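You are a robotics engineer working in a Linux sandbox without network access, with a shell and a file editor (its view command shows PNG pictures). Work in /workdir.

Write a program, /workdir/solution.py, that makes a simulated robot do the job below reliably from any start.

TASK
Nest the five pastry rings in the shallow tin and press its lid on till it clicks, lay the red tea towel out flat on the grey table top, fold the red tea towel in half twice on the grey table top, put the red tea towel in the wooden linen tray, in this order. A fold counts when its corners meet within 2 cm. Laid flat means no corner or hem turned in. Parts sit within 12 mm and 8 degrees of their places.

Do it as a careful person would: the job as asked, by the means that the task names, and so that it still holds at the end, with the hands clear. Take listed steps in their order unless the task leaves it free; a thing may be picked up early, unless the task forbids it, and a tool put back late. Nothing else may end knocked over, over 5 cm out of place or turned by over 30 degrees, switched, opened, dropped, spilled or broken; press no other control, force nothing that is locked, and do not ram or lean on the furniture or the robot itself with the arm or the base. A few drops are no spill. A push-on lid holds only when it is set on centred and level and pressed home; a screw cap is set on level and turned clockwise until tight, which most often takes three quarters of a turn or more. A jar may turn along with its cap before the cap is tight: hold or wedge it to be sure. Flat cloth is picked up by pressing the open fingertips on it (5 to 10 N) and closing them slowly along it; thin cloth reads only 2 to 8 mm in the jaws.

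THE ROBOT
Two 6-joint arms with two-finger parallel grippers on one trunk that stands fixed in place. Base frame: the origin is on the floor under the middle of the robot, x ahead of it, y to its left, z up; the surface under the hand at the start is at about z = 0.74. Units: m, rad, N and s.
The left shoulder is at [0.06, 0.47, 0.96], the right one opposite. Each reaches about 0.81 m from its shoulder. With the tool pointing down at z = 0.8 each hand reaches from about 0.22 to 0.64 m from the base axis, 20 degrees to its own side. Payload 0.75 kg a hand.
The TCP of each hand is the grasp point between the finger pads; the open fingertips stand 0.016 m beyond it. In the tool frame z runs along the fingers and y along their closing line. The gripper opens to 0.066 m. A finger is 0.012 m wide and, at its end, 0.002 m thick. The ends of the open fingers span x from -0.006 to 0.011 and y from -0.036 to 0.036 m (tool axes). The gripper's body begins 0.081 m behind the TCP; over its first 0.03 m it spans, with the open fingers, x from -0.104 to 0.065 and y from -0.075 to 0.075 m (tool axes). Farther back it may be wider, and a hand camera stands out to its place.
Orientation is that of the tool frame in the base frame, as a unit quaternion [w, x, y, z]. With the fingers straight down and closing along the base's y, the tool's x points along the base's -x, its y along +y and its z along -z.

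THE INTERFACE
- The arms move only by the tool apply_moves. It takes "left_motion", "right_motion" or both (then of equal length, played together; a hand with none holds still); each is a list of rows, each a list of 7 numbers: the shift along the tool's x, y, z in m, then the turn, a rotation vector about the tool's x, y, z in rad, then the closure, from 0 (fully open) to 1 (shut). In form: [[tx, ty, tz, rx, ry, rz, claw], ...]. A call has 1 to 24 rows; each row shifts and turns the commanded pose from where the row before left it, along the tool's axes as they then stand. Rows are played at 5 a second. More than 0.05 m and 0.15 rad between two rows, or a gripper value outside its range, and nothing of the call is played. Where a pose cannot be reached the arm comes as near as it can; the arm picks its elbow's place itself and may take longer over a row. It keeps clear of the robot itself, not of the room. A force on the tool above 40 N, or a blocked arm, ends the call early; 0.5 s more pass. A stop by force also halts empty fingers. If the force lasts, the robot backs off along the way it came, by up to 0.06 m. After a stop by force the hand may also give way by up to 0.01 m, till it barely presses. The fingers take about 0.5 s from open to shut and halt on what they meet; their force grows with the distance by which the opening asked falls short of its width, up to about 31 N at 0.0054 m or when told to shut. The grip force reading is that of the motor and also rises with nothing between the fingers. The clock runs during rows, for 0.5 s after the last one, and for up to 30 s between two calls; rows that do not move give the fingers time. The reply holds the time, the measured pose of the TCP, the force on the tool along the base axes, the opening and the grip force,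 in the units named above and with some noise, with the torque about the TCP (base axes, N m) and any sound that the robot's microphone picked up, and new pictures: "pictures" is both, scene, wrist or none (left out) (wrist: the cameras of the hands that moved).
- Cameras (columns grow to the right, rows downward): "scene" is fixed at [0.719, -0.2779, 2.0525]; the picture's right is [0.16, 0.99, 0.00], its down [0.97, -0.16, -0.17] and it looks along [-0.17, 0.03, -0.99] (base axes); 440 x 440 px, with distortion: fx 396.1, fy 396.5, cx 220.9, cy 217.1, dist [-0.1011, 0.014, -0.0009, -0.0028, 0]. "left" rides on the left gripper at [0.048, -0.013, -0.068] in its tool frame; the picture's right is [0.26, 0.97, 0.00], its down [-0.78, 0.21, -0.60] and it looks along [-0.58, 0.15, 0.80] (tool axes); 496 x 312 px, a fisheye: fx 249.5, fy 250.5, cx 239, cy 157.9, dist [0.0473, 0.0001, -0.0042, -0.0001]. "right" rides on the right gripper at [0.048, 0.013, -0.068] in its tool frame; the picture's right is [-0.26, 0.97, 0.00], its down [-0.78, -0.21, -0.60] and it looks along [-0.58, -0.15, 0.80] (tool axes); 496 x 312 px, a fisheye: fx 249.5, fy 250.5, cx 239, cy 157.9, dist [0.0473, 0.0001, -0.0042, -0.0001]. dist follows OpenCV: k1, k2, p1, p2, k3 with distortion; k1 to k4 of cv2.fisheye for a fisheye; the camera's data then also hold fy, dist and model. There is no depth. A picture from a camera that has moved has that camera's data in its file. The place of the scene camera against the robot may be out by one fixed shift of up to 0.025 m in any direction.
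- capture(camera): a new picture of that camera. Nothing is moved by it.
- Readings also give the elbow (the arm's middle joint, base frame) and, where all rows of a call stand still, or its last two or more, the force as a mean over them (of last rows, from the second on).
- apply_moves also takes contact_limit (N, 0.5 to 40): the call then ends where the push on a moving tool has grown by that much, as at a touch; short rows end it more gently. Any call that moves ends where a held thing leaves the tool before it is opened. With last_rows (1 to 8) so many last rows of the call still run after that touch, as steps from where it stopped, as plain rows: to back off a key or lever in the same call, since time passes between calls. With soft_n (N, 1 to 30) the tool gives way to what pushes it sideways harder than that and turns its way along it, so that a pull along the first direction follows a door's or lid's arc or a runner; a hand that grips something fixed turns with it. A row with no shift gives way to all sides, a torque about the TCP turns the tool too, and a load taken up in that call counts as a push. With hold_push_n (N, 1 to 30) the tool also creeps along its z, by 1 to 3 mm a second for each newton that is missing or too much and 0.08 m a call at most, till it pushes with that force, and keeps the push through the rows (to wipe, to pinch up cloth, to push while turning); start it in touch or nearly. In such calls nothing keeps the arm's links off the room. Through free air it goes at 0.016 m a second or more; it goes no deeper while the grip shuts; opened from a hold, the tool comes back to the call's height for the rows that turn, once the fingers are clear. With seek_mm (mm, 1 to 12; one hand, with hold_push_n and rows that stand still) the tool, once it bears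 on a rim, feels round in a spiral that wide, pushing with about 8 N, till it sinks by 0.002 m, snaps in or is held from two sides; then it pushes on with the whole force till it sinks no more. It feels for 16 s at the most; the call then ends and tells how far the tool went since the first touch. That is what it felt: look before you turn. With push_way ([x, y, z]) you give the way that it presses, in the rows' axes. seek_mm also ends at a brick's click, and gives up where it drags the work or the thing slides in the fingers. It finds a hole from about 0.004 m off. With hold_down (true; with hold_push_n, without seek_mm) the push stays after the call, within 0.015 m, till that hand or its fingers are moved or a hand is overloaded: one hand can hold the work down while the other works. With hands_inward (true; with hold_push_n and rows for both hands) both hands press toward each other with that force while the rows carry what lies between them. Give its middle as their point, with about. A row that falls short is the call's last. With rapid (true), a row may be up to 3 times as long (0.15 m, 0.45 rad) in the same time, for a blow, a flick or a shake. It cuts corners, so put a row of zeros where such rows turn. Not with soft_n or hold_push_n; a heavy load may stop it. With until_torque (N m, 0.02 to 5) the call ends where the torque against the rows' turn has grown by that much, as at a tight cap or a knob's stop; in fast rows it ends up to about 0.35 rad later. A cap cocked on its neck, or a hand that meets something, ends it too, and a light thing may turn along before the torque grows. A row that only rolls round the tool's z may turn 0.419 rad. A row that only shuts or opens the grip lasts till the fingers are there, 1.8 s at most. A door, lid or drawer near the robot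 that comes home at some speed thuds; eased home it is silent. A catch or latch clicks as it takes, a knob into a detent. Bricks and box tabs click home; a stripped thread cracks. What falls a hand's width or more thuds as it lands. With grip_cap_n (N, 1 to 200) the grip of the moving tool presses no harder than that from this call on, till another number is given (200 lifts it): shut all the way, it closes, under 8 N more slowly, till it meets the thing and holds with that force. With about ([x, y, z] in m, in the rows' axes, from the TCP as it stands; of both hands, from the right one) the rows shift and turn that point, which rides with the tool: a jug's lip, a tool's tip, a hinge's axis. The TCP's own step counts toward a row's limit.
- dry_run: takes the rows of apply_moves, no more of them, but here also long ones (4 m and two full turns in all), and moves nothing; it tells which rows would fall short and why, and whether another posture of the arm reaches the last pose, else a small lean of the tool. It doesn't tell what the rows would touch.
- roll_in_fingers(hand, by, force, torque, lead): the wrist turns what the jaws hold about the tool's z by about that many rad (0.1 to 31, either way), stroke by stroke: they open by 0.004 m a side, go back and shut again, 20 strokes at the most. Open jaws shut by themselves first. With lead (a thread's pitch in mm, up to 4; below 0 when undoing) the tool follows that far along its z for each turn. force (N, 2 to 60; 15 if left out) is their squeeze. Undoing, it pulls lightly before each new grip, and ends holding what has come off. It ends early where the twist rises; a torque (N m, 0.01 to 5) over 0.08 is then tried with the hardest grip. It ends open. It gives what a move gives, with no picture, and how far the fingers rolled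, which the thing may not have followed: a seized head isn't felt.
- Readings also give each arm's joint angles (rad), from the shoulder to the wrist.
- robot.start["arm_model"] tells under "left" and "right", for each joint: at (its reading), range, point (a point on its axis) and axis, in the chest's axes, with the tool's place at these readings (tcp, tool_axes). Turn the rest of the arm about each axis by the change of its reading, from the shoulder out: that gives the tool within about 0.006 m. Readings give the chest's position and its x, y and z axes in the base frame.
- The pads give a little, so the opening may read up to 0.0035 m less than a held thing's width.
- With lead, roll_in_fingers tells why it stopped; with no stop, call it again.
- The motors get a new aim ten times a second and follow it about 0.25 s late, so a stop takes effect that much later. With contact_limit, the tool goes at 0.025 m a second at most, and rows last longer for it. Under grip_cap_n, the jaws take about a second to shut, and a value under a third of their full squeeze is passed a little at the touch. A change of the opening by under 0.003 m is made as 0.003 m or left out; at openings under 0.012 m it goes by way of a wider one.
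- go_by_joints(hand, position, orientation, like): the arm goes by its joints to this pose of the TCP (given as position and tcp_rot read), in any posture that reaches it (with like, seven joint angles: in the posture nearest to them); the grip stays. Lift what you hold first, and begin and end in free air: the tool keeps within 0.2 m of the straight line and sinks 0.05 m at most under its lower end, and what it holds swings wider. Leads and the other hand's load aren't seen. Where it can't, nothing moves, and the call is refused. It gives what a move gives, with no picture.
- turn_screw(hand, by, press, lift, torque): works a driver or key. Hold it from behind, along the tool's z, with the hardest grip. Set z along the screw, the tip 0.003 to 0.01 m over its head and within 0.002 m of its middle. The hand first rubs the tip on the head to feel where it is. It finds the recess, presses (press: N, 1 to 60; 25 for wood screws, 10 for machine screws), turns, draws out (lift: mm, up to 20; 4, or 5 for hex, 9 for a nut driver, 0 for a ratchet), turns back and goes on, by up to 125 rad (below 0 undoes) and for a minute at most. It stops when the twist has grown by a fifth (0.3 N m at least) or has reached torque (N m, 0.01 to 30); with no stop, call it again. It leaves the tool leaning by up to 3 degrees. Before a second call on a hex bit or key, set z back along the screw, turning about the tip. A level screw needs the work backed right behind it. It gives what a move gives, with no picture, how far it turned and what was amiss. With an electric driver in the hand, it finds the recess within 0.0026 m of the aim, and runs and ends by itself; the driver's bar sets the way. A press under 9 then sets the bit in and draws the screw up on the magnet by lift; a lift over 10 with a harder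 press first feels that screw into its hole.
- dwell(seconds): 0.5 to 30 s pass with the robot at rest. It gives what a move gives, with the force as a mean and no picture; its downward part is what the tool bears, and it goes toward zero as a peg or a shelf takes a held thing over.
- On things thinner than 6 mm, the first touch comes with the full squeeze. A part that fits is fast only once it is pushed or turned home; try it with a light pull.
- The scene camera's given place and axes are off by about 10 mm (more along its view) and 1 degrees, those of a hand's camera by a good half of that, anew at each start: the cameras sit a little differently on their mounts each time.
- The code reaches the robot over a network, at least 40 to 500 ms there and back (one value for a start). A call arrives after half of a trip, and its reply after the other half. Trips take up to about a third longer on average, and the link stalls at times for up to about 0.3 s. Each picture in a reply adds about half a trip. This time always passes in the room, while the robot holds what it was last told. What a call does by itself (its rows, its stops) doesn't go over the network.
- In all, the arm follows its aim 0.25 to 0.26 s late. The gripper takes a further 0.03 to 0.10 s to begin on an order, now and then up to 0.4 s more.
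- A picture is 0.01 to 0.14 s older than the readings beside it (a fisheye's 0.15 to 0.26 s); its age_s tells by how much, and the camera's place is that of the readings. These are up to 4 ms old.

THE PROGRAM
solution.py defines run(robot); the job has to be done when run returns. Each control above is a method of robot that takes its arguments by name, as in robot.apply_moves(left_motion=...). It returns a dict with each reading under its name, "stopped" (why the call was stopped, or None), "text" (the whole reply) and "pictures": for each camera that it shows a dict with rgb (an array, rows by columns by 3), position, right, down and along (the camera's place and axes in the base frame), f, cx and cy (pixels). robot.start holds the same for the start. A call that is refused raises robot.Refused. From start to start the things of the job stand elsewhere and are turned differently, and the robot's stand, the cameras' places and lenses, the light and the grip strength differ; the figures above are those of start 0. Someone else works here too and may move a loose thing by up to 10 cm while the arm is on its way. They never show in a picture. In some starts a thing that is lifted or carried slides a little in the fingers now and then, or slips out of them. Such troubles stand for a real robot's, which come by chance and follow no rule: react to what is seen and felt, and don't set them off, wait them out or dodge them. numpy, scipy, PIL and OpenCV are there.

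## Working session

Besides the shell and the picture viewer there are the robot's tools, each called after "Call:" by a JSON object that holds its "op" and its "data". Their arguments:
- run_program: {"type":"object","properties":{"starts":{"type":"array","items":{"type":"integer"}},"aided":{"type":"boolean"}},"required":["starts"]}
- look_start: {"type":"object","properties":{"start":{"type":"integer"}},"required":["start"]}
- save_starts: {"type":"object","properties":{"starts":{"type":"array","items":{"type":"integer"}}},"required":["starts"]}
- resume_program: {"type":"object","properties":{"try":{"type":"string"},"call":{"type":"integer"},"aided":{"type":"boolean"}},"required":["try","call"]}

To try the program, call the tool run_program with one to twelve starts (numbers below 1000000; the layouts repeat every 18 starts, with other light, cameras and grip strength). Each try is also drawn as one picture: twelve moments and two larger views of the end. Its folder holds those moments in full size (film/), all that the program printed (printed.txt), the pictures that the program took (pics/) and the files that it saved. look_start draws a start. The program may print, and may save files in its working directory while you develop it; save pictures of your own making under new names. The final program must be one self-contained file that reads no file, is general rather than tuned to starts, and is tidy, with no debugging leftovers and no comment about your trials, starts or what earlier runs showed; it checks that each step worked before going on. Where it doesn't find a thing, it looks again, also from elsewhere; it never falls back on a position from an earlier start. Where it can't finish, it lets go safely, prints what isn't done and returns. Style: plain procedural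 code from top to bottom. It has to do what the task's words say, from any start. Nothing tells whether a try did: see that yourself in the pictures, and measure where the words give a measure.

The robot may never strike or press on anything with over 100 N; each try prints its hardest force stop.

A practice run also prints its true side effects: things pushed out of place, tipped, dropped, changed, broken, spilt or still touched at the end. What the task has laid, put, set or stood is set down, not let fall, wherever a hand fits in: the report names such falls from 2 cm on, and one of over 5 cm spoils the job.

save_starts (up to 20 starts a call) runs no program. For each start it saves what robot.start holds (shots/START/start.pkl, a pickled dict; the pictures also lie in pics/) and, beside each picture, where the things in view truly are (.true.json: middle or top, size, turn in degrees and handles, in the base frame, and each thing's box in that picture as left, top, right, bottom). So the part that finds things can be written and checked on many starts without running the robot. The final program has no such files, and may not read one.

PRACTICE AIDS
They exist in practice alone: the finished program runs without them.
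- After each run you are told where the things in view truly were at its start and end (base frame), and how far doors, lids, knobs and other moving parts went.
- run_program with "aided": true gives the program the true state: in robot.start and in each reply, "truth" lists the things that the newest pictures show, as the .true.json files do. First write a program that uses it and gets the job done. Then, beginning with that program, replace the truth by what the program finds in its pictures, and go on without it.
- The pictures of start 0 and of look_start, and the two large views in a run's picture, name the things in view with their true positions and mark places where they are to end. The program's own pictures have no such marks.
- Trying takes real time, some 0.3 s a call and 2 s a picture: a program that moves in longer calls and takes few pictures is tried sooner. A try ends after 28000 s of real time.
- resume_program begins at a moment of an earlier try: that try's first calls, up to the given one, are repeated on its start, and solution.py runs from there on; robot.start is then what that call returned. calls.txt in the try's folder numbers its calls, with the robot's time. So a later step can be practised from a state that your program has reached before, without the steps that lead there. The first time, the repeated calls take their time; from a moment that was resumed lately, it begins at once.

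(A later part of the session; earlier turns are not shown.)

```bash
cd /workdir && cat src/70_cloth.py
```

```text
# ---------------------------------------------------------------- seeing the towel

TOWEL = np.array([0.51, 0.35])
CLOTH_TOP = TABLE + 0.003


def cloth_pixels(view, points, step):
    """For points of a level plane: whether this picture shows them, and whether it shows the towel there."""
    uv = project(view, points)
    t, light = sample(view['tint'], uv), np.exp(sample(view['shade'], uv)[..., 1]) - 25
    redness = cv2.GaussianBlur(t[..., 0] + 0.6 * t[..., 1], (0, 0), 0.0008 / step)
    seen = sample(view['free'], uv) > 0.99
    red = cv2.morphologyEx(((redness > 0.33) & seen & (t[..., 1] > -0.45)).astype(np.uint8), cv2.MORPH_OPEN, disc(1))
    near = seen & (cv2.dilate(red, disc(int(0.022 / step))) > 0)
    grey = near & (np.abs(redness) < 0.04)
    table = np.percentile(light[grey], 60) if grey.any() else 0
    pale = near & (redness > 0.05) & (t[..., 1] > -0.17) & (light > 1.06 * table)
    cloth = cv2.morphologyEx(((red > 0) | pale).astype(np.uint8), cv2.MORPH_CLOSE, disc(int(0.004 / step)))
    cloth = cv2.morphologyEx(ndimage.binary_fill_holes(cloth).astype(np.uint8), cv2.MORPH_OPEN, disc(int(0.002 / step)))
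    dark = cv2.dilate(((light < 0.45 * table) & (cloth == 0)).astype(np.uint8), disc(2))
    return seen & (dark == 0), cloth


def chart(views, low, high, z=CLOTH_TOP, step=0.001):
    """A map of a level plane: 1 on the towel, 0 off it and 0.5 where no picture tells."""
    points = plane(low, high, z, step)
    total, weights = 0.5e-9, 1e-9
    for view in views:
        seen, cloth = cloth_pixels(view, points, step)
        ray = view['place'] - points
        weight = seen * (ray[..., 2] / norm(ray) ** 3) ** 2
        total, weights = total + weight * cloth, weights + weight
    return dict(points=points, step=step, cloth=(total / weights).astype(np.float32))


def on_chart(plan, points):
    return sample(plan['cloth'], ((points[..., :2] - plan['points'][0, 0, :2]) / plan['step'])[..., ::-1], 0.5)


def find_corner(plan, guess, inward, radius=0.04):
    """The towel's corner near this place that opens about this way: its tip, its middle heading and a score."""
    plan = dict(plan, cloth=cv2.GaussianBlur(plan['cloth'], (0, 0), 0.0015 / plan['step']))
    along = np.arange(0.004, 0.05, 0.003)[:, None]

    def score(tip, first, last):
        total = 0
        for way, side in ((first, 90), (last, -90)):
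            hem = tip[..., None, :] + along * level(way)
            for offset in (0.003, 0.012, -0.003, -0.012):
                total = total + np.sign(offset) * on_chart(plan, hem + offset * level(way + side)).mean(-1) / 4
        return total

    tips = plane(guess - radius, guess + radius, plan['points'][0, 0, 2], 0.003).reshape(-1, 3)
    ways = inward + np.arange(-48, 49, 8)
    scores = np.array([score(tips, way - 45, way + 45) for way in ways])
    i, j = np.unravel_index(scores.argmax(), scores.shape)
    start = np.r_[1000 * tips[j, :2], ways[i] - 45, ways[i] + 45]
    fit = minimize(lambda x: 2e-4 * (x[3] - x[2] - 90) ** 2 - score(at_height(x / 1000, 0), x[2], x[3]), start,
                   method='Nelder-Mead', options=dict(initial_simplex=np.r_[[start], start + 3 * np.eye(4)], xatol=0.1))
    corner = at_height(fit.x / 1000, tips[0, 2]), fit.x[2:].mean(), -fit.fun
    keep_chart(plan, [corner])
    return corner


def towel_outline(plan):
    """The points of the largest patch of towel on a map."""
    labels, count = ndimage.label(plan['cloth'] > 0.6)
    sizes = np.bincount(labels.ravel())[1:]
    if not count or sizes.max() * plan['step'] ** 2 < 0.01:
        raise Trouble('the towel was not found')
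    return plan['points'][labels == 1 + sizes.argmax()]


def outermost(points, way):
    return points[np.argmax(points @ level(way))]


def find_back(views):
    """How far ahead the table top is clear: up to the first shadow and edge that run across it."""
    points = plane((0.66, -0.32), (0.86, 0.04), TABLE, 0.002)
    shade = mosaic(views, points, lambda view: view['shade'][..., 2])
    edges = np.median(np.abs(shade[4:] - shade[:-4]) * (shade[4:] * shade[:-4] > 0), axis=1)
    return points[2 + np.argmax(np.r_[edges[:-1] > 0.045, True]), 0, 0] + 0.018


# ---------------------------------------------------------------- handling cloth

PAD = np.array([PAD_X, 0.0, TIP])       # the middle between the fingertips, in the tool's axes
REST = {'left': (np.array([0.30, 0.24, 0.97]), hand_axes(-40)), 'right': (np.array([0.30, -0.40, 0.97]), hand_axes(20))}


def tips(h):
    p, R = tool(h)
    return p + R @ PAD


def reaching(h, point, yaw):
    """The tool pose with the fingertips at this point and this heading, leaning no more than the reach needs."""
    outward, best = level(heading(point - shoulder(h))), (-np.inf, None)
    near = norm((point - shoulder(h))[:2]) < 0.6 and point[0] < 0.3
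    for tilt in np.radians(np.arange(0, 112, 2)):
        z = np.sin(tilt) * (level(180) if near and point[2] < 0.9 else outward) - np.cos(tilt) * UP
        y = unit(np.cross(level(yaw), z))
        R = np.array([np.cross(y, z), y, z]).T
        best = max(best, (slack(h, point - R @ PAD, R), (point - R @ PAD, R)), key=lambda choice: choice[0])
        if best[0] > 0.1:
            break
    return best[1]


def rest_hand(h):
    fly(h, REST[h], 0.9, claw=0)


def overhead_pose(h, point, distance, yaw):
    """A pose from which the hand's camera sees a point as nearly from straight above as the arm allows."""
    choices = []
    for turn in (0, -20, 20, -40, 40):
        for tilt in range(-25, 41, 5):
            R = hand_axes(yaw + turn, tilt)
            choices.append((abs(turn) / 40 + (tilt + 25) / 20, (viewing(h, point, R, distance), R), []))
    return handiest(h, choices)


def look_from(poses):
    reply = fly_both(poses, 0.83, claw=0, rest=2, pictures='wrist')
    return {h: look(h, reply) for h in poses}


def corner_in(view, guess, inward, z=CLOTH_TOP):
    S['charted'] = view
    return find_corner(chart([view], guess - 0.11, guess + 0.11, z), guess, inward)


def see_corners(guesses):
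    """Each hand looks closely at a corner, given as (place, heading inward, heading of the hand)."""
    views = look_from({h: overhead_pose(h, place + 0.02 * level(inward), 0.19, yaw)
                       for h, (place, inward, yaw) in guesses.items()})
    S.setdefault('pics', []).extend(views.values())
    return {h: corner_in(views[h], place, inward, place[2]) for h, (place, inward, _) in guesses.items()}


def bear_down(poses, force):
    """Lower the aims below these poses until each tool bears so many newtons more than in free air."""
    aims, lowering = {h: p + 0.002 * UP for h, (p, R) in poses.items()}, list(poses)
    for _ in range(10):
        travel({h: [(aims[h], poses[h][1])] for h in lowering}, speed=0.07)
        for h in list(lowering):
            missing = force + 3.5 - S['reading'][h + '_contact_force'][2]
            give = 0.0002 + 0.003 * norm((aims[h] - shoulder(h))[:2]) ** 2
            if missing < 1.5 or h in S['adrift']:
                lowering.remove(h)
            else:
                aims[h] = aims[h] - UP * min(missing * give, 0.008)
        if not lowering:
            break
    return aims


def slide(strokes, force=5):
    """Press the shut fingertips on the cloth and draw it along the table, each hand from a start to an end."""
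    ways = {h: [reaching(h, start + t * (end - start), 0) for t in (0.0, 0.5, 1.0)] for h, (start, end) in strokes.items()}
    fly_both({h: (way[0][0] + 0.03 * UP, way[0][1]) for h, way in ways.items()}, 0.81, claw=1)
    aims = bear_down({h: way[0] for h, way in ways.items()}, force)
    travel({h: [(p + aims[h] - way[0][0], R) for p, R in way[1:]] for h, way in ways.items()}, speed=0.08)
    travel({h: [(tool(h)[0] + 0.04 * UP, tool(h)[1])] for h in ways})


def work_jaws(hands, widths):
    """Take the fingers through these openings, one a row. The hands stir a little so that no row waits."""
    stirs = [0.001 * (k % 2) * UP for k in range(len(widths))][::-1]
    play({h: [(S['command'][h][0] + stir, S['command'][h][1]) for stir in stirs] for h in hands},
         {h: [claw_for(w) for w in widths] for h in hands})


def squeeze(hands):
    """Fingers that halt early on cloth are opened a little and shut again until they hold it firmly."""
    for _ in range(3):
        weak = [h for h in hands if S['reading'][h + '_grip_force'] < 14]
        if not weak:
            break
        work_jaws(weak, [max(0.0035, *(gap(h) + 0.0005 for h in weak))] * 2)
        work_jaws(weak, [0.0] * 2)


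def has_cloth(h):
    return 0.0008 < gap(h) < 0.012


def pinching_pose(h, point, inward, side):
    """The fingertips round this point, closing along a heading; the hand leans along the ridge if it has to."""
    choices = []
    for tilt in range(-40, 41, 5):
        R = hand_axes(inward + side, tilt)
        choices.append((abs(tilt) / 20, (point - R @ PAD, R), [point - R @ PAD - 0.012 * UP]))
    return handiest(h, choices)


def fingertips(h, inward):
    """The ends of the outer and the inner finger."""
    across = tool(h)[1][:, 1] * np.sign(tool(h)[1][:, 1] @ inward) * (gap(h) / 2 + 0.001)
    return tips(h) - across, tips(h) + across


def rocked(pose, inward, angle):
    """A pose turned about its fingertips; a positive angle lowers the outer finger."""
    R = rot(angle * np.cross(inward, UP)) @ pose[1]
    return pose[0] + (pose[1] - R) @ PAD, R


def set_fingers(poses, inward, width, force):
    """Press the open fingertips down so that both bear. Returns by how much the inner one stands higher."""
    def rock(angles):
        play({h: [rocked(S['command'][h], inward[h], angle)] for h, angle in angles.items()})
        return {h: np.array(fingertips(h, inward[h]))[:, 2] for h in poses}

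    fly_both({h: (p + 0.04 * UP, R) for h, (p, R) in poses.items()}, 0.81, claw=claw_for(width))
    settle_both({h: (p + 0.02 * UP, R) for h, (p, R) in poses.items()})
    bear_down(poses, force)
    on_outer = rock({h: 0.06 for h in poses})
    heights = rock({h: -0.12 for h in poses})
    steps = {h: heights[h][1] - on_outer[h][0] for h in poses}
    for _ in range(4):
        misses = {h: (steps[h] + 0.0002 + heights[h][0] - heights[h][1]) / (width + 0.002) for h in poses}
        if max(np.abs(list(misses.values()))) < 0.005:
            break
        heights = rock(misses)
    print('steps', {h: round(1000 * v, 1) for h, v in steps.items()}, 'off', [((tips(h) - p - R @ PAD) * 1000).round(1) for h, (p, R) in poses.items()])
    return steps


def pinch(poses, inward, width=0.044):
    """Press the open fingertips on the cloth, shut them along it and lift a little."""
    set_fingers(poses, inward, width, 8)
    work_jaws(poses, [*np.linspace(width, 0.012, 9)[1:], 0.0, 0.0, 0.0])
    squeeze(poses)
    travel({h: [(at_height(p, tool(h)[0][2] + 0.02), R)] for h, (p, R) in poses.items()}, speed=0.08)
    print('pinched', [(h, gap(h), S['reading'][h + '_grip_force']) for h in poses])


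def scrape(poses, inward, width=0.05):
    """Pinch up all layers at an edge: the inner finger pins them, the outer one pushes their hems along the table."""
    steps = set_fingers(poses, inward, width, 7)
    pins = {h: fingertips(h, inward[h])[1] for h in poses}
    floor = {h: fingertips(h, inward[h])[0][2] for h in poses}
    start, lead = dict(S['command']), {h: 0.002 * inward[h] for h in poses}
    widths = np.linspace(width, 0.008, 10)
    for first in range(1, 10, 3):
        paths = {}
        for h in poses:
            step = np.clip(steps[h], 0.0, 0.005)
            paths[h] = [rocked((start[h][0] + lead[h] + inward[h] * (width - w) / 2, start[h][1]), inward[h],
                               step / (max(w, 0.016) + 0.002) - step / (width + 0.002)) for w in widths[first:first + 3]]
            paths[h].append((paths[h][-1][0] - 0.001 * UP, paths[h][-1][1]))
        play(paths, {h: [claw_for(w) for w in widths[first - 1:first + 3]] for h in poses})
        for h in poses:
            outer, inner = fingertips(h, inward[h])
            lead[h] = lead[h] + 0.7 * ((pins[h] - inner) @ inward[h]) * inward[h]
            print(' scrape', h, gap(h), 'pin moved %.1f' % ((inner - pins[h]) @ inward[h] * 1000), 'up %.1f %.1f' % (1000 * (outer[2] - floor[h]), 1000 * (inner - pins[h])[2]), S['reading'][h + '_contact_force'][2])
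            S['pics'].append(look(h))
    work_jaws(poses, [0.0, 0.0])
    squeeze(poses)
    travel({h: [(tips(h) + 0.025 * UP - R @ PAD, R)] for h, (p, R) in poses.items()}, speed=0.08)
    print('scraped', [(h, gap(h), S['reading'][h + '_grip_force']) for h in poses])


def holding_poses(marks, half):
    """Poses of both hands that hold an edge, for marks (x, y, z and the heading across the edge) of its middle."""
    poses = {h: [reaching(h, np.array(middle) + half * level(ahead + 90 * SIDE[h]), ahead + S['facing'][h])
                 for *middle, ahead in marks] for h in HANDS}
    return poses


def carry(marks, half, **options):
    """Take the edge that both hands hold through these marks, the hands ending twice half apart."""
    across = tips('left') - tips('right')
    marks = np.array([[*(tips('left') + tips('right')) / 2, heading(across) - 90], *marks])
    dense = np.concatenate([np.linspace(a, b, int(max(norm(b[:3] - a[:3]) / 0.04, abs(b[3] - a[3]) / 15)) + 2)[1:]
                            for a, b in zip(marks, marks[1:])])
    reply = travel(holding_poses(dense, half), **{'speed': 0.2, **options})
    if not all(has_cloth(h) for h in HANDS):
        raise Trouble('the towel slipped out of the fingers')
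    return reply


def sweep(marks, half):
    """Take the held edge through these marks quickly, one a row."""
    paths = {}
    for h, poses in holding_poses(marks, half).items():
        q = [read_joints(h)] + [joints_for(h, *pose) for pose in poses]
        paths[h] = [forward(h, b + friction_lead(h, b, (b - a) / 0.01)) for a, b in zip(q, q[1:])]
    play(paths, rapid=True)


def release(hands=HANDS):
    jaws({h: 0.05 for h in hands}, rows=3)
    travel({h: [(tool(h)[0] + 0.08 * UP, tool(h)[1])] for h in hands}, speed=0.12)
```

```bash
cd /workdir && cat src/80_towel.py
```

```text
# ---------------------------------------------------------------- spreading, folding and putting away the towel

HALF_GRIP = 0.148           # half the distance of the hands that hold a short edge by its corners
TAIL = np.array([0.025, 0.027])     # how far within its place a pinched corner is let go, along and across


def table_views(places, distance=0.33):
    return [look_from({'right': overhead_pose('right', at_height(place, TABLE), distance, yaw)})['right']
            for *place, yaw in places]


def find_tray():
    for shift in (0.0, 0.06):
        views = table_views([(0.42, -0.58, 0), (0.52 - shift, -0.42 - shift, 10), (0.33 + shift, -0.36 - shift, 10)])
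        tray = find_slab(TRAY, views, (0.1, -0.9), (0.8, -0.05))
        if tray:
            print('tray', tray[:2])
            return tray
    raise Trouble('the linen tray was not found')


def draw_tray(tray, distance):
    """Draw the tray so far to the left (or, below 0, to the right) with the fingertips inside its leading wall."""
    middle, yaw, _ = tray
    way = level(yaw + 90) * np.sign(level(yaw + 90)[1] * distance)
    start = at_height(middle + (TRAY[1] / 2 - 0.025) * way, TABLE + 0.017)
    end = start + 0.017 * way + [0, distance, 0]
    first, last = (reaching('right', point, 0) for point in (start, end))
    fly('right', first, 0.84, claw=1)
    travel({'right': [reaching('right', start + 0.017 * way, 0), last]}, speed=0.06)
    travel({'right': [(last[0] - 0.008 * way, last[1]), (last[0] - 0.008 * way + 0.07 * UP, last[1])]}, speed=0.1)


def clear_lane():
    """Choose where the towel is to lie, beside the board, and draw the tray out of the way."""
    left = min(*slab_corners(S['board'])[:, 1], S['things']['tin'][0][1] - 0.036, 0.11)
    S['lane'] = left - 0.018 - TOWEL[1] / 2
    S['tray home'] = tray = find_tray()
    for _ in range(3):
        overlap = slab_corners(tray)[:, 1].max() - (S['lane'] - TOWEL[1] / 2 - 0.02)
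        print('lane', S['lane'], 'overlap', overlap)
        if overlap < 0:
            return
        draw_tray(tray, -overlap - 0.012)
        tray = find_tray()
    raise Trouble('the tray would not move aside')


def survey_lane():
    y = S['lane']
    views = table_views([(0.32, y + 0.08, 10), (0.62, y + 0.1, 30), (0.64, y - 0.1, 10), (0.36, y - 0.08, 0)], 0.3)
    S['charted'] = views
    return views, chart(views, (0.16, y - 0.3), (0.84, y + 0.26), step=0.002)


def pinch_corners(corners):
    """Pinch up the two near corners of the towel, each across its diagonal."""
    S['facing'] = {'left': 45, 'right': -45}
    for _ in range(6):
        found = see_corners({h: (corners[h], -45 * SIDE[h], 0) for h in HANDS if not has_cloth(h)})
        print('corners', {h: (tip[:2], round(way), round(score, 2)) for h, (tip, way, score) in found.items()})
        corners.update({h: tip for h, (tip, _, _) in found.items()})
        too_near = {h: tip + 0.05 * level(way) for h, (tip, way, _) in found.items() if tip[0] < 0.218}
        if too_near:
            slide({h: (start, start + [0.24 - corners[h][0], 0, 0]) for h, start in too_near.items()})
            continue
        pinch({h: pinching_pose(h, tip + 0.029 * level(way), way, 90 * SIDE[h]) for h, (tip, way, _) in found.items()},
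              {h: level(way) for h, (_, way, _) in found.items()})
        if all(has_cloth(h) for h in HANDS):
            return
    raise Trouble('a corner of the towel could not be pinched up')


def draw_out_corners(corners):
    """Draw the two near corners of the crumpled towel apart so that they lie flat."""
    for h in ('right', 'left'):
        tip, inward, _ = see_corners({h: (corners[h], -45 * SIDE[h], 0)})[h]
        corners[h] = np.array([0.226, S['lane'] + 0.155 * SIDE[h], CLOTH_TOP])
        slide({h: (tip + 0.022 * level(inward), corners[h] + 0.022 * level(inward))})
        if h == 'right':
            move(h, *overhead_pose(h, corners[h], 0.19, 0))


def swing_out(near):
    """Swing the hanging towel away from the robot, and draw it back until it lies flat with its near edge here."""
    y, far = S['lane'], near + 0.40
    while slack('left', *reaching('left', np.array([far, y + HALF_GRIP, TABLE + 0.51]), 45)) < 0.03:
        far -= 0.005
    carry([(0.32, y, TABLE + 0.15, 0), (far - 0.27, y, TABLE + 0.51, 0)], HALF_GRIP, rest=8)
    stroke = [(0.18, 0.51), (0.09, 0.51), (0.005, 0.51), (0.0, 0.51), (0.005, 0.48), (0.025, 0.41), (0.065, 0.34), (0.115, 0.28)]
    sweep([(far - back, y, TABLE + z, 0) for back, z in stroke], HALF_GRIP)
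    towel_truth('swung far %.3f' % far)
    carry([(near + 0.13, y, TABLE + 0.13, 0), (near + 0.045, y, TABLE + 0.05, 0), (near + 0.03, y, TABLE + 0.03, 0),
           (near + 0.04, y, TABLE + 0.02, 0)], HALF_GRIP, speed=0.12)
    release()


def smooth_near_corners(near):
    """Stroke the near corners outward to take out what the pinch has left."""
    found = see_corners({h: (np.array([near, S['lane'] + 0.165 * SIDE[h], CLOTH_TOP]), -45 * SIDE[h], 0) for h in HANDS})
    spare = np.clip(TOWEL[1] - norm(found['left'][0] - found['right'][0]), 0, 0.04)
    towel_truth('spare %.3f' % spare)
    if spare > 0.008:
        starts = {h: tip + 0.025 * level(way) for h, (tip, way, _) in found.items()}
        slide({h: (start, start + [0, (spare / 2 + 0.006) * SIDE[h], 0]) for h, start in starts.items()}, force=4)


def measure_flat(plan):
    """The four corners of the towel, from the near left one round, and whether it lies flat between them."""
    outline = towel_outline(plan)
    found = [find_corner(plan, outermost(outline, way + 180), way, 0.03) for way in (-45, 45, 135, -135)]
    corners = np.array([tip for tip, _, _ in found])
    sides = norm(corners - np.roll(corners, -1, axis=0))
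    filled = [on_chart(plan, tip + np.array([[0.007], [0.012]]) * level(way)).min() for tip, way, _ in found]
    area = len(outline) * plan['step'] ** 2 / TOWEL.prod()
    print('flat?', corners[:, :2].round(3).tolist(), 'sides', sides.round(3), 'filled', np.round(filled, 2), 'area %.2f' % area, 'scores', np.round([f[2] for f in found], 2))
    return corners, bool(np.all(sides > TOWEL[[1, 0, 1, 0]] - 0.025) and min(filled) > 0.4 and area > 0.94)


def spread_towel():
    """Lay the towel out flat. Returns its corners."""
    views, plan = survey_lane()
    near = np.clip(find_back(views) - TOWEL[0] - 0.035, 0.225, 0.25)
    for _ in range(3):
        outline = towel_outline(plan)
        corners = {h: outermost(outline, 135 * SIDE[h]) for h in HANDS}
        if norm(corners['left'] - corners['right']) < 0.28:
            draw_out_corners(corners)
        pinch_corners(corners)
        swing_out(near)
        smooth_near_corners(near)
        rest_hand('left')
        _, plan = survey_lane()
        towel_truth('flat near %.3f' % near)
        corners, flat = measure_flat(plan)
        if flat:
            return corners
    raise Trouble('the towel would not lie flat')


def lay_on_corners(targets):
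    """Set the pinched corners down on these corners, and let go."""
    goals = {h: reaching(h, at_height(tip, TABLE + 0.027) + [TAIL[0], -TAIL[1] * SIDE[h], 0], S['facing'][h])
             for h, tip in targets.items()}
    travel({h: [(p + [0.008, 0, 0.025], R), (p, R)] for h, (p, R) in goals.items()}, speed=0.08, rest=1)
    pairs('over')
    release()


def first_fold(corners):
    """Hang the towel by its near corners, lay its lower half out away from the robot and bring the upper half back."""
    pinch_corners({'left': corners[0], 'right': corners[1]})
    x, y = 0.26, S['lane']
    carry([(0.36, y, TABLE + 0.2, 0), (0.36, y, TABLE + 0.5, 0), (x + 0.01, y, TABLE + 0.5, 0), (x, y, TABLE + 0.49, 0)],
          HALF_GRIP, rest=10)
    pairs('hang')
    stroke = [(0.02, 0.486), (0.05, 0.47), (0.08, 0.445), (0.12, 0.408), (0.16, 0.366), (0.2, 0.325), (0.24, 0.285),
              (0.27, 0.255), (0.285, 0.245), (0.29, 0.24)]
    sweep([(x + ahead, y, TABLE + z, 0) for ahead, z in stroke], HALF_GRIP)
    reply = carry([(x + 0.22, y, TABLE + 0.21, 0), (x + 0.15, y, TABLE + 0.15, 0), (x + 0.09, y, TABLE + 0.1, 0)],
                  HALF_GRIP, speed=0.15, rest=2, pictures='wrist')
    below = {h: corner_in(look(h, reply), np.array([x + 0.02, y + 0.175 * SIDE[h], CLOTH_TOP]), -45 * SIDE[h]) for h in HANDS}
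    pairs('near'); print('below', below)
    lay_on_corners({h: tip for h, (tip, _, _) in below.items()})
    return {h: tip for h, (tip, _, _) in below.items()}


def second_fold(below):
    """Hang the doubled towel by its left edge, turn it to face the robot and fold it in the same way."""
    width = 0.052
    found = see_corners({'left': (below['left'] + [0.245, 0, 0.005], -135, -45), 'right': (below['left'], -45, 45)})
    print('corners 2', found)
    clear = {'left': 0.008, 'right': 0.005}
    S['facing'] = {'left': 45, 'right': 135}
    scrape({h: pinching_pose(h, at_height(tip, CLOTH_TOP) + (width / 2 - clear[h]) * level(way), way, 90) for h, (tip, way, _) in found.items()},
           {h: level(way) for h, (_, way, _) in found.items()}, width)
    pairs('scraped')
    half = norm((tips('left') - tips('right'))[:2]) / 2 + 0.003
    middle, x, y = (tips('left') + tips('right')) / 2, 0.27, S['lane']
    print('half', half)
    carry([(middle[0], middle[1] - 0.04, TABLE + 0.15, -90), (middle[0], middle[1] - 0.08, TABLE + 0.41, -85),
           (0.33, y, TABLE + 0.41, 0), (x, y, TABLE + 0.38, 0), (x, y, TABLE + 0.35, 0)], half, rest=14)
    pairs('hang')
    stroke = [(0.02, 0.34), (0.05, 0.325), (0.08, 0.30), (0.12, 0.262), (0.16, 0.22), (0.2, 0.18), (0.24, 0.14),
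              (0.265, 0.118), (0.275, 0.11)]
    sweep([(x + ahead, y, TABLE + z, 0) for ahead, z in stroke], half)
    pairs('half laid')
    reply = carry([(x + 0.19, y, TABLE + 0.13, 0), (x + 0.11, y, TABLE + 0.09, 0)], half, speed=0.15, rest=2, pictures='wrist')
    views = {h: look(h, reply) for h in HANDS}; S['pics'] += views.values()
    below = {h: corner_in(views[h], np.array([x + 0.035, y + 0.125 * SIDE[h], CLOTH_TOP]), -45 * SIDE[h], CLOTH_TOP + 0.002) for h in HANDS}
    pairs('near'); print('below', below)
    TAIL[:] = 0.03, 0.03
    lay_on_corners({h: tip for h, (tip, _, _) in below.items()})
    return {h: tip for h, (tip, _, _) in below.items()}
```

```bash
cd /workdir && cat src/10_base.py src/20_motion.py exp/dev.py; cat last.sh build.sh
```

```text
"""Nest the pastry rings in the tin, press its lid on, then spread, fold and put away the tea towel."""
import cv2
import numpy as np
from scipy import ndimage, sparse
from scipy.linalg import block_diag
from scipy.optimize import least_squares, minimize
from scipy.sparse.csgraph import connected_components
from scipy.spatial import cKDTree
from scipy.spatial.transform import Rotation

HANDS = ('left', 'right')
SIDE = {'left': 1.0, 'right': -1.0}
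UP = np.array([0.0, 0.0, 1.0])
JAW = 0.066                 # widest opening
TIP = 0.016                 # fingertips beyond the TCP
FINGER = [(0.016, -0.002, 0.009, 0.002), (-0.010, -0.008, 0.012, 0.011), (-0.035, -0.014, 0.016, 0.025),
          (-0.055, -0.020, 0.020, 0.050), (-0.068, -0.030, 0.005, 0.050)]   # sections: z, least x, most x, thickness
GRIPPER = np.array([[x, side * y, -0.081] for x, y in ((0.072, 0.04), (0.02, 0.078), (-0.045, 0.05)) for side in (-1, 1)])
TRUNK = np.array([0.162, 0.91])     # front and top of the platform that the arms stand on
UPPER_ARM = np.array([0.05955, 0.0, 0.3])
FOREARM = 0.3
WRIST = 0.1998
JOINT_LOW = np.array([-2.9, -1.7, 0.25, -2.9, 0.25, -2.9])
JOINT_HIGH = np.array([2.9, 1.195, 3.0, 2.9, 2.15, 2.9])
MID_POSTURE = np.array([0.7, 0.4, 1.4, 0.0, 1.4, 0.7])

S = {}                      # what is known about the robot and the table right now


class Trouble(Exception):
    """A step could not be done."""


# ---------------------------------------------------------------- geometry

def unit(v):
    v = np.asarray(v, float)
    return v / np.maximum(np.linalg.norm(v, axis=-1, keepdims=True), 1e-12)


def norm(v):
    return np.linalg.norm(v, axis=-1)


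def rot(v):
    return cv2.Rodrigues(np.asarray(v, float))[0]


def rotvec(R):
    return Rotation.from_matrix(R).as_rotvec()


def rot_z(a):
    c, s = np.cos(a), np.sin(a)
    return np.array([[c, -s, 0], [s, c, 0], [0, 0, 1.0]])


def rot_y(a):
    c, s = np.cos(a), np.sin(a)
    return np.array([[c, 0, s], [0, 1.0, 0], [-s, 0, c]])


def swing(a, b):
    """The smallest turn that takes direction a to direction b."""
    axis = np.cross(a, b)
    return rot(unit(axis) * np.arctan2(norm(axis), np.dot(a, b)))


def degrees_between(a, b):
    return np.degrees(np.arccos(np.clip(unit(a) @ unit(b), -1, 1)))


def heading(v):
    return np.degrees(np.arctan2(v[1], v[0]))


def level(degrees):
    """The level direction with this heading."""
    return np.array([np.cos(np.radians(degrees)), np.sin(np.radians(degrees)), 0.0])


def at_height(p, z):
    return np.array([p[0], p[1], z])


def hand_axes(yaw=0.0, tilt=0.0, roll=0.0):
    """Fingers down and camera facing heading yaw; tilt swings the fingertips forward (degrees)."""
    return rot_z(np.radians(yaw)) @ rot_y(-np.radians(tilt)) @ rot([np.radians(roll), 0, 0]) @ np.diag([-1.0, 1.0, -1.0])


# ---------------------------------------------------------------- arm model

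def shoulder(h):
    return np.array([0.06, 0.47 * SIDE[h], 0.96])


def forward(h, q):
    """Tool pose of the ideal arm at joint angles q."""
    s = -SIDE[h]
    upper = rot_z(s * q[0]) @ rot_y(q[1])
    fore = upper @ rot_y(q[2])
    R = fore @ rot_z(s * q[3]) @ rot_y(q[4]) @ rot_z(s * q[5])
    return shoulder(h) + upper @ UPPER_ARM + FOREARM * fore[:, 2] + WRIST * R[:, 2], R


def inverse(h, p, R):
    """Joint angles of the ideal arm, elbow up; the arm is stretched toward a pose that is too far."""
    s = -SIDE[h]
    w = p - WRIST * R[:, 2] - shoulder(h)
    turn = np.arctan2(w[1], w[0])
    length, crook = norm(UPPER_ARM), np.arctan2(UPPER_ARM[0], UPPER_ARM[2])
    bend = np.arccos(np.clip((w @ w - length ** 2 - FOREARM ** 2) / (2 * length * FOREARM), -1, 1))
    lean = np.arctan2(np.hypot(w[0], w[1]), w[2]) - np.arctan2(FOREARM * np.sin(bend), length + FOREARM * np.cos(bend))
    M = (rot_z(turn) @ rot_y(lean + bend)).T @ R
    return np.array([s * turn, lean - crook, bend + crook, s * np.arctan2(M[1, 2], M[0, 2]),
                     np.arccos(np.clip(M[2, 2], -1, 1)), s * np.arctan2(M[2, 1], -M[2, 0])])


def true_tool(h, q, errors):
    """Tool pose at read joint angles q. errors: joint zeros, camera mount, arm base, joint gains (6 each)."""
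    p, R = forward(h, q + errors[:6] + errors[18:24] * (q - MID_POSTURE))
    B = rot(errors[15:18])
    return shoulder(h) + errors[12:15] + B @ (p - shoulder(h)), B @ R


def true_camera(h, q, errors):
    p, R = true_tool(h, q, errors)
    place, axes = S['mount'][h]
    return p + R @ (place + errors[6:9]), R @ rot(errors[9:12]) @ axes


def joints_for(h, p, R):
    """The joint readings at which the tool truly has this pose."""
    e = S['errors'][h]
    B = rot(e[15:18])
    q = inverse(h, shoulder(h) + B.T @ (p - shoulder(h) - e[12:15]), B.T @ R)
    return (q - e[:6] + e[18:24] * MID_POSTURE) / (1 + e[18:24])


def slack(h, p, R):
    """How far the joints stay from their ends (rad) and the gripper from the trunk (0.1 m); below 0 is out of reach."""
    q = joints_for(h, p, R)
    p, R = forward(h, q)
    body = p + GRIPPER @ R.T
    return min(np.min(q - JOINT_LOW), np.min(JOINT_HIGH - q), 10 * np.min(np.max(body[:, ::2] - TRUNK, axis=1)))


def read_pose(h):
    w, x, y, z = S['reading'][h + '_tcp_rot']
    return np.array(S['reading'][h + '_position'], float), Rotation.from_quat([x, y, z, w]).as_matrix()


def read_joints(h):
    return inverse(h, *read_pose(h))


def tool(h):
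    """Where the tool truly is."""
    return true_tool(h, read_joints(h), S['errors'][h])


def gap(h):
    return S['reading'][h + '_finger_gap']


# ---------------------------------------------------------------- moving

def call(control, **arguments):
    reply = getattr(S['robot'], control)(**arguments)
    S['reading'] = {**S['reading'], **reply}
    S['heard'] += str(reply.get('heard') or '')
    return reply


def play(paths, claws=None, pictures=None, **options):
    """Send the hands through lists of commanded poses, one pose a row. Returns the last reply."""
    count = len(next(iter(paths.values())))
    for first in range(0, count, 24):
        motions = {}
        for h, poses in paths.items():
            rows = []
            for k in range(first, min(first + 24, count)):
                (p0, R0), (p, R) = S['command'][h], poses[k]
                if claws and h in claws:
                    S['claw'][h] = float(np.clip(claws[h][k], 0, 1))
                rows.append([float(v) for v in (*(R0.T @ (p - p0)), *rotvec(R0.T @ R), S['claw'][h])])
                S['command'][h] = (p, R)
            motions[h + '_motion'] = rows
        if pictures and first + 24 >= count:
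            options['pictures'] = pictures
        reply = call('apply_moves', **motions, **options)
        if reply['stopped'] or 'out of reach' in reply['text']:
            print('a move fell short:', reply['stopped'] or [reply[k] for k in reply if 'out of reach' in k])
            for h in paths:
                S['command'][h] = read_pose(h)
                S['adrift'].add(h)
            break
    return reply


def between(a, b, t):
    return a[0] + t * (b[0] - a[0]), a[1] @ rot(t * rotvec(a[1].T @ b[1]))


def eased(courses, speed, spin=0.6):
    """Rows along routes of commanded poses, with a soft start and end so that the arm does not overshoot."""
    cost = np.max([[max(norm(b[0] - a[0]) / speed, norm(rotvec(a[1].T @ b[1])) / spin, 1e-6)
                    for a, b in zip(route, route[1:])] for route in courses.values()], axis=0)
    marks = np.r_[0, np.cumsum(cost)] / 0.2
    for count in range(1, 400):
        k = np.arange(count)
        pace = np.minimum(1.0, np.minimum((k + 1) / 2.5, ((count - k) / 4.0) ** 1.5))
        if pace.sum() >= marks[-1]:
            break
    places = np.interp(np.cumsum(pace) / pace.sum() * marks[-1], marks, np.arange(len(marks)))
    index = np.minimum(places.astype(int), len(cost) - 1)
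    return {h: [between(route[i], route[i + 1], t - i) for i, t in zip(index, places)] for h, route in courses.items()}


def friction_lead(h, q, ways):
    """How far the command must lie beyond q for the joints to get there, moving these ways (-1 to 1)."""
    load = 1.0 + 2.6 * np.sin(q[1]) + 1.0 * np.sin(q[1] + q[2])
    rising = np.array([-0.006, -0.008 * load, -0.008, -0.006, -0.007, -0.006])
    sinking = np.array([0.006, 0.007, 0.012, 0.006, 0.007, 0.006])
    share = (np.clip(ways, -1, 1) + 1) / 2
    learned = S['lead'][h]
    return (1 - share) * (rising + learned[0]) + share * (sinking + learned[1])


def travel(ways, speed=0.22, claws=None, rest=0, **options):
    """Take the hands through lists of true poses (of equal length)."""
    courses, ends = {}, {}
    for h, poses in ways.items():
        before, last = read_joints(h), tool(h)
        courses[h] = [S['command'][h]]
        for pose in poses:
            q = joints_for(h, *pose)
            share = min(1.0, 0.03 / max(norm(pose[0] - last[0]), 0.2 * norm(rotvec(last[1].T @ pose[1])), 1e-6))
            near = before if share == 1.0 else joints_for(h, *between(pose, last, share))
            way = np.clip((q - near) / 0.0012, -1, 1)
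            courses[h].append(forward(h, q + friction_lead(h, q, way)))
            before, last = q, pose
        ends[h] = (q, way)
    paths = {h: path + path[-1:] * rest for h, path in eased(courses, speed).items()}
    count = len(next(iter(paths.values())))
    reply = play(paths, {h: [c] * count for h, c in (claws or {}).items()}, **options)
    S['last aim'] = ends
    return reply


def move(h, p, R, claw=None, **options):
    return travel({h: [(np.asarray(p, float), R)]}, claws=None if claw is None else {h: claw}, **options)


def learn_friction(h):
    """Take what the last move through free air left over into the lead of later ones."""
    q, way = S['last aim'][h]
    miss = np.clip(q - read_joints(h), -0.012, 0.012) * (np.abs(way) > 0.9)
    S['lead'][h] += np.array([np.where(way < 0, 0.7, 0.3), np.where(way > 0, 0.7, 0.3)]) * miss
    S['lead'][h] = np.clip(S['lead'][h], -0.025, 0.025)


def settle_both(poses, within=0.0015, tries=2, **options):
    """Move one or both hands through free air, then take up what the joints' friction has left over."""
    for _ in range(tries):
        reply = travel({h: [pose] for h, pose in poses.items()}, **{'speed': 0.1, **options})
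        for h in poses:
            learn_friction(h)
        if all(norm(tool(h)[0] - p) < within for h, (p, R) in poses.items()):
            break
    return reply


def settle(h, p, R, within=0.0008, tries=3, **options):
    return settle_both({h: (p, R)}, within, tries, **options)


def resync(h):
    """Bring the robot's aim and ours together again after a move that fell short."""
    p, R = read_pose(h)
    x, y, z, w = Rotation.from_matrix(R).as_quat()
    try:
        call('go_by_joints', hand=h, position=p.tolist(), orientation=[w, x, y, z])
    except S['robot'].Refused:
        pass
    S['command'][h] = (p, R)
    S['adrift'].discard(h)


def raised(pose, height):
    return at_height(pose[0], max(pose[0][2], height)), pose[1]


def routes(starts, goals):
    """Poses from start to goal for each hand, straight in the joints so that none passes its end, and without a dip."""
    ends = {h: (joints_for(h, *starts[h]), joints_for(h, *goals[h])) for h in goals}
    steps = np.linspace(0, 1, int(max(np.abs(b - a).max() for a, b in ends.values()) / 0.15) + 2)[1:]
    return {h: [raised(true_tool(h, a + t * (b - a), S['errors'][h]), min(starts[h][0][2], goals[h][0][2])) for t in steps]
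            for h, (a, b) in ends.items()}


def fly_both(goals, height, claw=None, **options):
    """One or both hands go up to a safe height, across, and down to their goals."""
    for h in S['adrift'] & set(goals):
        resync(h)
    starts = {h: raised(tool(h), height) for h in goals}
    across = routes(starts, {h: raised(goal, height) for h, goal in goals.items()})
    up = int(any(starts[h][0][2] > tool(h)[0][2] + 0.003 for h in goals))
    down = int(any(p[2] < height for p, _ in goals.values()))
    return travel({h: [starts[h]] * up + across[h] + [goals[h]] * down for h in goals},
                  claws=None if claw is None else {h: claw for h in goals}, **options)


def fly(h, goal, height, claw=None, **options):
    return fly_both({h: goal}, height, claw, **options)


def handiest(h, choices, hindrance=None):
    """Of choices (cost, pose, more places to be reached with its axes), the pose that suits the arm best."""
    best = (np.inf, None)
    for cost, (p, R), places in sorted(choices, key=lambda choice: choice[0]):
        if cost >= best[0]:
            break
        room = min(slack(h, place, R) for place in (p, *places))
        cost += 15 * max(0.0, 0.14 - room) + 50 * max(0.0, 0.04 - room)
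        if cost < best[0] and room > 0:
            best = min(best, (cost + (hindrance(p, R) if hindrance else 0), (p, R)), key=lambda choice: choice[0])
    if best[1] is None:
        raise Trouble('a place is out of reach')
    return best[1]


def claw_for(width):
    return 1 - min(width, JAW) / JAW


def jaws(widths, rows=3, **options):
    """Open or shut the fingers gradually while the hands stay."""
    claws = {h: list(np.linspace(S['claw'][h], claw_for(w), rows + 1)[1:]) + [claw_for(w)] for h, w in widths.items()}
    return play({h: [S['command'][h]] * (rows + 1) for h in widths}, claws, **options)


def begin(robot):
    S.update(robot=robot, reading=dict(robot.start), adrift=set(), heard='', held=None, things={})
    S['command'] = {h: read_pose(h) for h in HANDS}
    S['claw'] = {h: claw_for(gap(h)) for h in HANDS}
    S['errors'] = {h: np.zeros(24) for h in HANDS}
    S['lead'] = {h: np.zeros((2, 6)) for h in HANDS}


# ---- development harness
import pickle, time, os
np.set_printoptions(precision=4, suppress=True, linewidth=200)
LOG = []
_call = call
def call(control, **arguments):
    if S['reading']['clock'] > S.get('limit', 1e9): raise RuntimeError('time limit')
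    S.setdefault('heard', '')
    reply = _call(control, **arguments)
    if reply.get('heard'): print('HEARD', reply['heard'])
    if control != 'capture':
        S['n'] = S.get('n', 0) + 1
    LOG.append(dict(control=control, n=S.get('n', 0), r={k: v for k, v in reply.items() if k != 'text'}, cmd=dict(S['command']), claw=dict(S['claw']), tag=S.get('tag', '')))
    return reply
def save(name='state'):
    pickle.dump({k: v for k, v in S.items() if k != 'robot'}, open(name + '.pkl', 'wb'))
    print('saved', name, 'at call', S.get('n'), 'clock', S['reading']['clock'])
def savelog():
    pickle.dump(LOG, open('log.pkl', 'wb'))
def restore(robot, path):
    S.update(pickle.load(open(path, 'rb')))
    S['robot'] = robot
    S['reading'] = {**S['reading'], **robot.start}
def show(h, p=None, tag=''):
    P, R = tool(h)
    r = S['reading']
    print(tag, h, r['clock'], 'at', P, '' if p is None else 'err %s' % np.round((P - p) * 1000, 1), 'F', r[h + '_contact_force'], 'gap', gap(h), r[h + '_grip_force'])
def truth():
    r = call('capture', camera='scene')
    return {t['name']: t for t in r['truth']}
def start_number():
    return int(os.getcwd().split('start')[-1].split('_')[0])
def quick(robot):
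    begin(robot)
    path = '/workdir/cal/%d.pkl' % start_number()
    if os.path.exists(path):
        S.update(pickle.load(open(path, 'rb')))
        return False
    S['views'] = survey()
    pickle.dump({k: S[k] for k in ('errors', 'mount', 'fingers', 'views')}, open(path, 'wb'))
    return True
def towel_truth(tag=''):
    t = truth().get('red tea towel')
    if t is None:
        print(tag, 'towel not in view'); return None
    c = np.array(t['own_corners'])
    print(tag, 'towel', c.round(3).tolist(), 'open', t['lies_open'], 'top', t['top_z'], 'sides', norm(c - np.roll(c, -1, 0)).round(3), {k: v for k, v in t.items() if k not in ('own_corners', 'corners', 'name', 'box', 'lies_open', 'top_z', 'centre')})
    return c
import builtins, sys
def print(*a, **k):
    if os.path.basename(os.path.dirname(os.getcwd())) == 'runs':
        with open('out.txt', 'a') as f: builtins.print('[%s]' % S.get('reading', {}).get('clock', 0), *a, file=f)
    else:
        builtins.print(*a, **k)
def rejoin(robot, folder):
    restore(robot, '/workdir/runs/%s/state.pkl' % folder)
    log = pickle.load(open('/workdir/runs/%s/log.pkl' % folder, 'rb'))
    entry = [l for l in log if l['control'] != 'capture' and l['r'].get('clock', 0) <= robot.start['clock'] + 0.01][-1]
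    S['command'], S['claw'], S['adrift'] = dict(entry['cmd']), dict(entry['claw']), set()
    S['reading'] = {**S['reading'], **entry['r'], **robot.start}
    print('rejoined at', entry['r']['clock'], robot.start['clock'])
def tname(n): return {'tin':'shallow tin','lid':'deep tin lid'}.get(n,n+' pastry ring')
def trace(what, name, pose, score, views, *more):
    T = {t['name']: t for t in S['reading'].get('truth', [])}.get(tname(name))
    print(what, name, 'score %.2f' % score, 'foot', (pose[0] * 1000).round(1), 'tilt %.1f' % degrees_between(pose[1], UP), '' if T is None else 'true %s %s' % (((middle_of(name, pose) - T['centre']) * 1000).round(), T['tilt']), *more)
    S.setdefault('trace', []).append(dict(what=what, name=name, pose=pose, score=score, clock=S['reading']['clock'], others=others_than(name), held=S['held'], views=[{k: v[k] for k in v if k not in ('tint', 'shade', 'free', 'with held', *RINGS)} for v in views]))
def save(name='state'):
    slim = lambda v: {k: v[k] for k in v if k not in ('tint', 'shade', 'free', 'with held', *RINGS)}
    pickle.dump({k: ([slim(x) for x in v] if k in ('views', 'pics', 'over') else v) for k, v in S.items() if k != 'robot'}, open(name + '.pkl', 'wb'))
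    print('saved', name, 'at call', S.get('n'), 'clock', S['reading']['clock'])
def keep_chart(plan, corners=()):
    views = S.get('charted'); views = views if isinstance(views, list) else [views]
    P = plan['points']; best = np.zeros(P.shape[:2]); im = np.zeros(P.shape[:2] + (3,), np.uint8)
    for v in views:
        uv = project(v, P); d = v['place'] - P; w = ((sample(v['free'], uv) > 0.99) + 1e-3) * d[..., 2] / norm(d) ** 3
        m = w > best; im[m] = sample(v['rgb'], uv)[m]; best = np.maximum(best, w)
    im = im[:, :, ::-1].copy(); c = (plan['cloth'] > 0.55).astype(np.uint8)
    im[(c - cv2.erode(c, disc(1))) > 0] = (0, 255, 0)
    for tip, way, sc in corners:
        for an in (way - 45, way + 45):
            cv2.line(im, *[tuple((((q[:2] - P[0, 0, :2]) / plan['step'])[::-1]).round().astype(int).tolist()) for q in (tip, tip + 0.05 * level(an))], (255, 255, 0), 1)
    im = np.ascontiguousarray(im[::-1, ::-1])
    cv2.putText(im, '%d ' % S['reading']['clock'] + ' '.join('%.2f' % c[2] for c in corners), (3, 14), 0, 0.45, (0, 255, 255), 1)
    S.setdefault('charts', []).append(im)
def prepare(robot):
    quick(robot)
    S['grey'] = {h: table_tint([v for v in S['views'] if v['hand'] == h]) for h in HANDS}
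    for v in S['views']: develop(v)
def towel_truth(tag=''):
    if 'truth' not in S['robot'].start: return None
    t = truth().get('red tea towel')
    if t is None:
        print(tag, 'towel not in view'); return None
    c = np.array(t['own_corners'])
    print(tag, 'towel', c.round(3).tolist(), 'open', t['lies_open'], 'top', t['top_z'])
    return c
def skip_rings():
    S['board'] = find_slab(BOARD, S['views'], (0.1, -0.1), (0.7, 0.5))
    import json, glob
    for f in glob.glob('/workdir/shots/%d/pics/*.true.json' % (start_number() % 18)) + glob.glob('/workdir/shots/%d/pics/*.true.json' % (start_number() % 18 + 18)):
        for t in json.load(open(f))['things']:
            if t['name'] == 'shallow tin': S['things']['tin'] = (np.array(t['centre']), UP)
def save(name='state'):
    slim = lambda v: {k: v[k] for k in v if k not in ('tint', 'shade', 'free', 'with held', *RINGS)}
    pickle.dump({k: ([slim(x) for x in v] if k in ('views', 'pics', 'over') else v) for k, v in S.items() if k not in ('robot', 'charted')}, open(name + '.pkl', 'wb'))
    print('saved', name, 'at call', S.get('n'), 'clock', S['reading']['clock'])
def pairs(tag):
    if 'truth' not in S['robot'].start: return None
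    t = truth().get('red tea towel')
    if t is None: print(tag, 'not seen'); return
    c = np.array(t['own_corners']); mm = lambda v: (v * 1000).round().astype(int).tolist()
    print(tag, 'A-D', mm(c[0] - c[3]), 'B-C', mm(c[1] - c[2]), 'C', mm(c[2]), 'D', mm(c[3]), 'top', t['top_z'], 'open', t['lies_open'], 'spread', round(1000 * max(norm(a - b) for a in c for b in c)))
    S.setdefault('pairs', []).append((tag, S['reading']['clock'], c, {h: tips(h) for h in HANDS}))
    return c
def mark(name):
    print('MARK', name, S['reading']['clock'])
#!/bin/bash
cd /workdir; n=$(ls runs | tail -1 | cut -c1-3); for d in runs/${n}_*; do echo "== $d $(tail -1 $d/calls.txt)"; cut -c1-${1:-200} $d/out.txt; done
#!/bin/bash
# build.sh [exp main]  -> solution.py
cd /workdir
if [ -n "$1" ]; then cat $(ls src/[0-8]*.py) exp/dev.py "$@" > solution.py; else cat src/*.py > solution.py; fi
cat $(ls src/[0-8]*.py) exp/dev.py > lib.py
python3 -m py_compile solution.py
```

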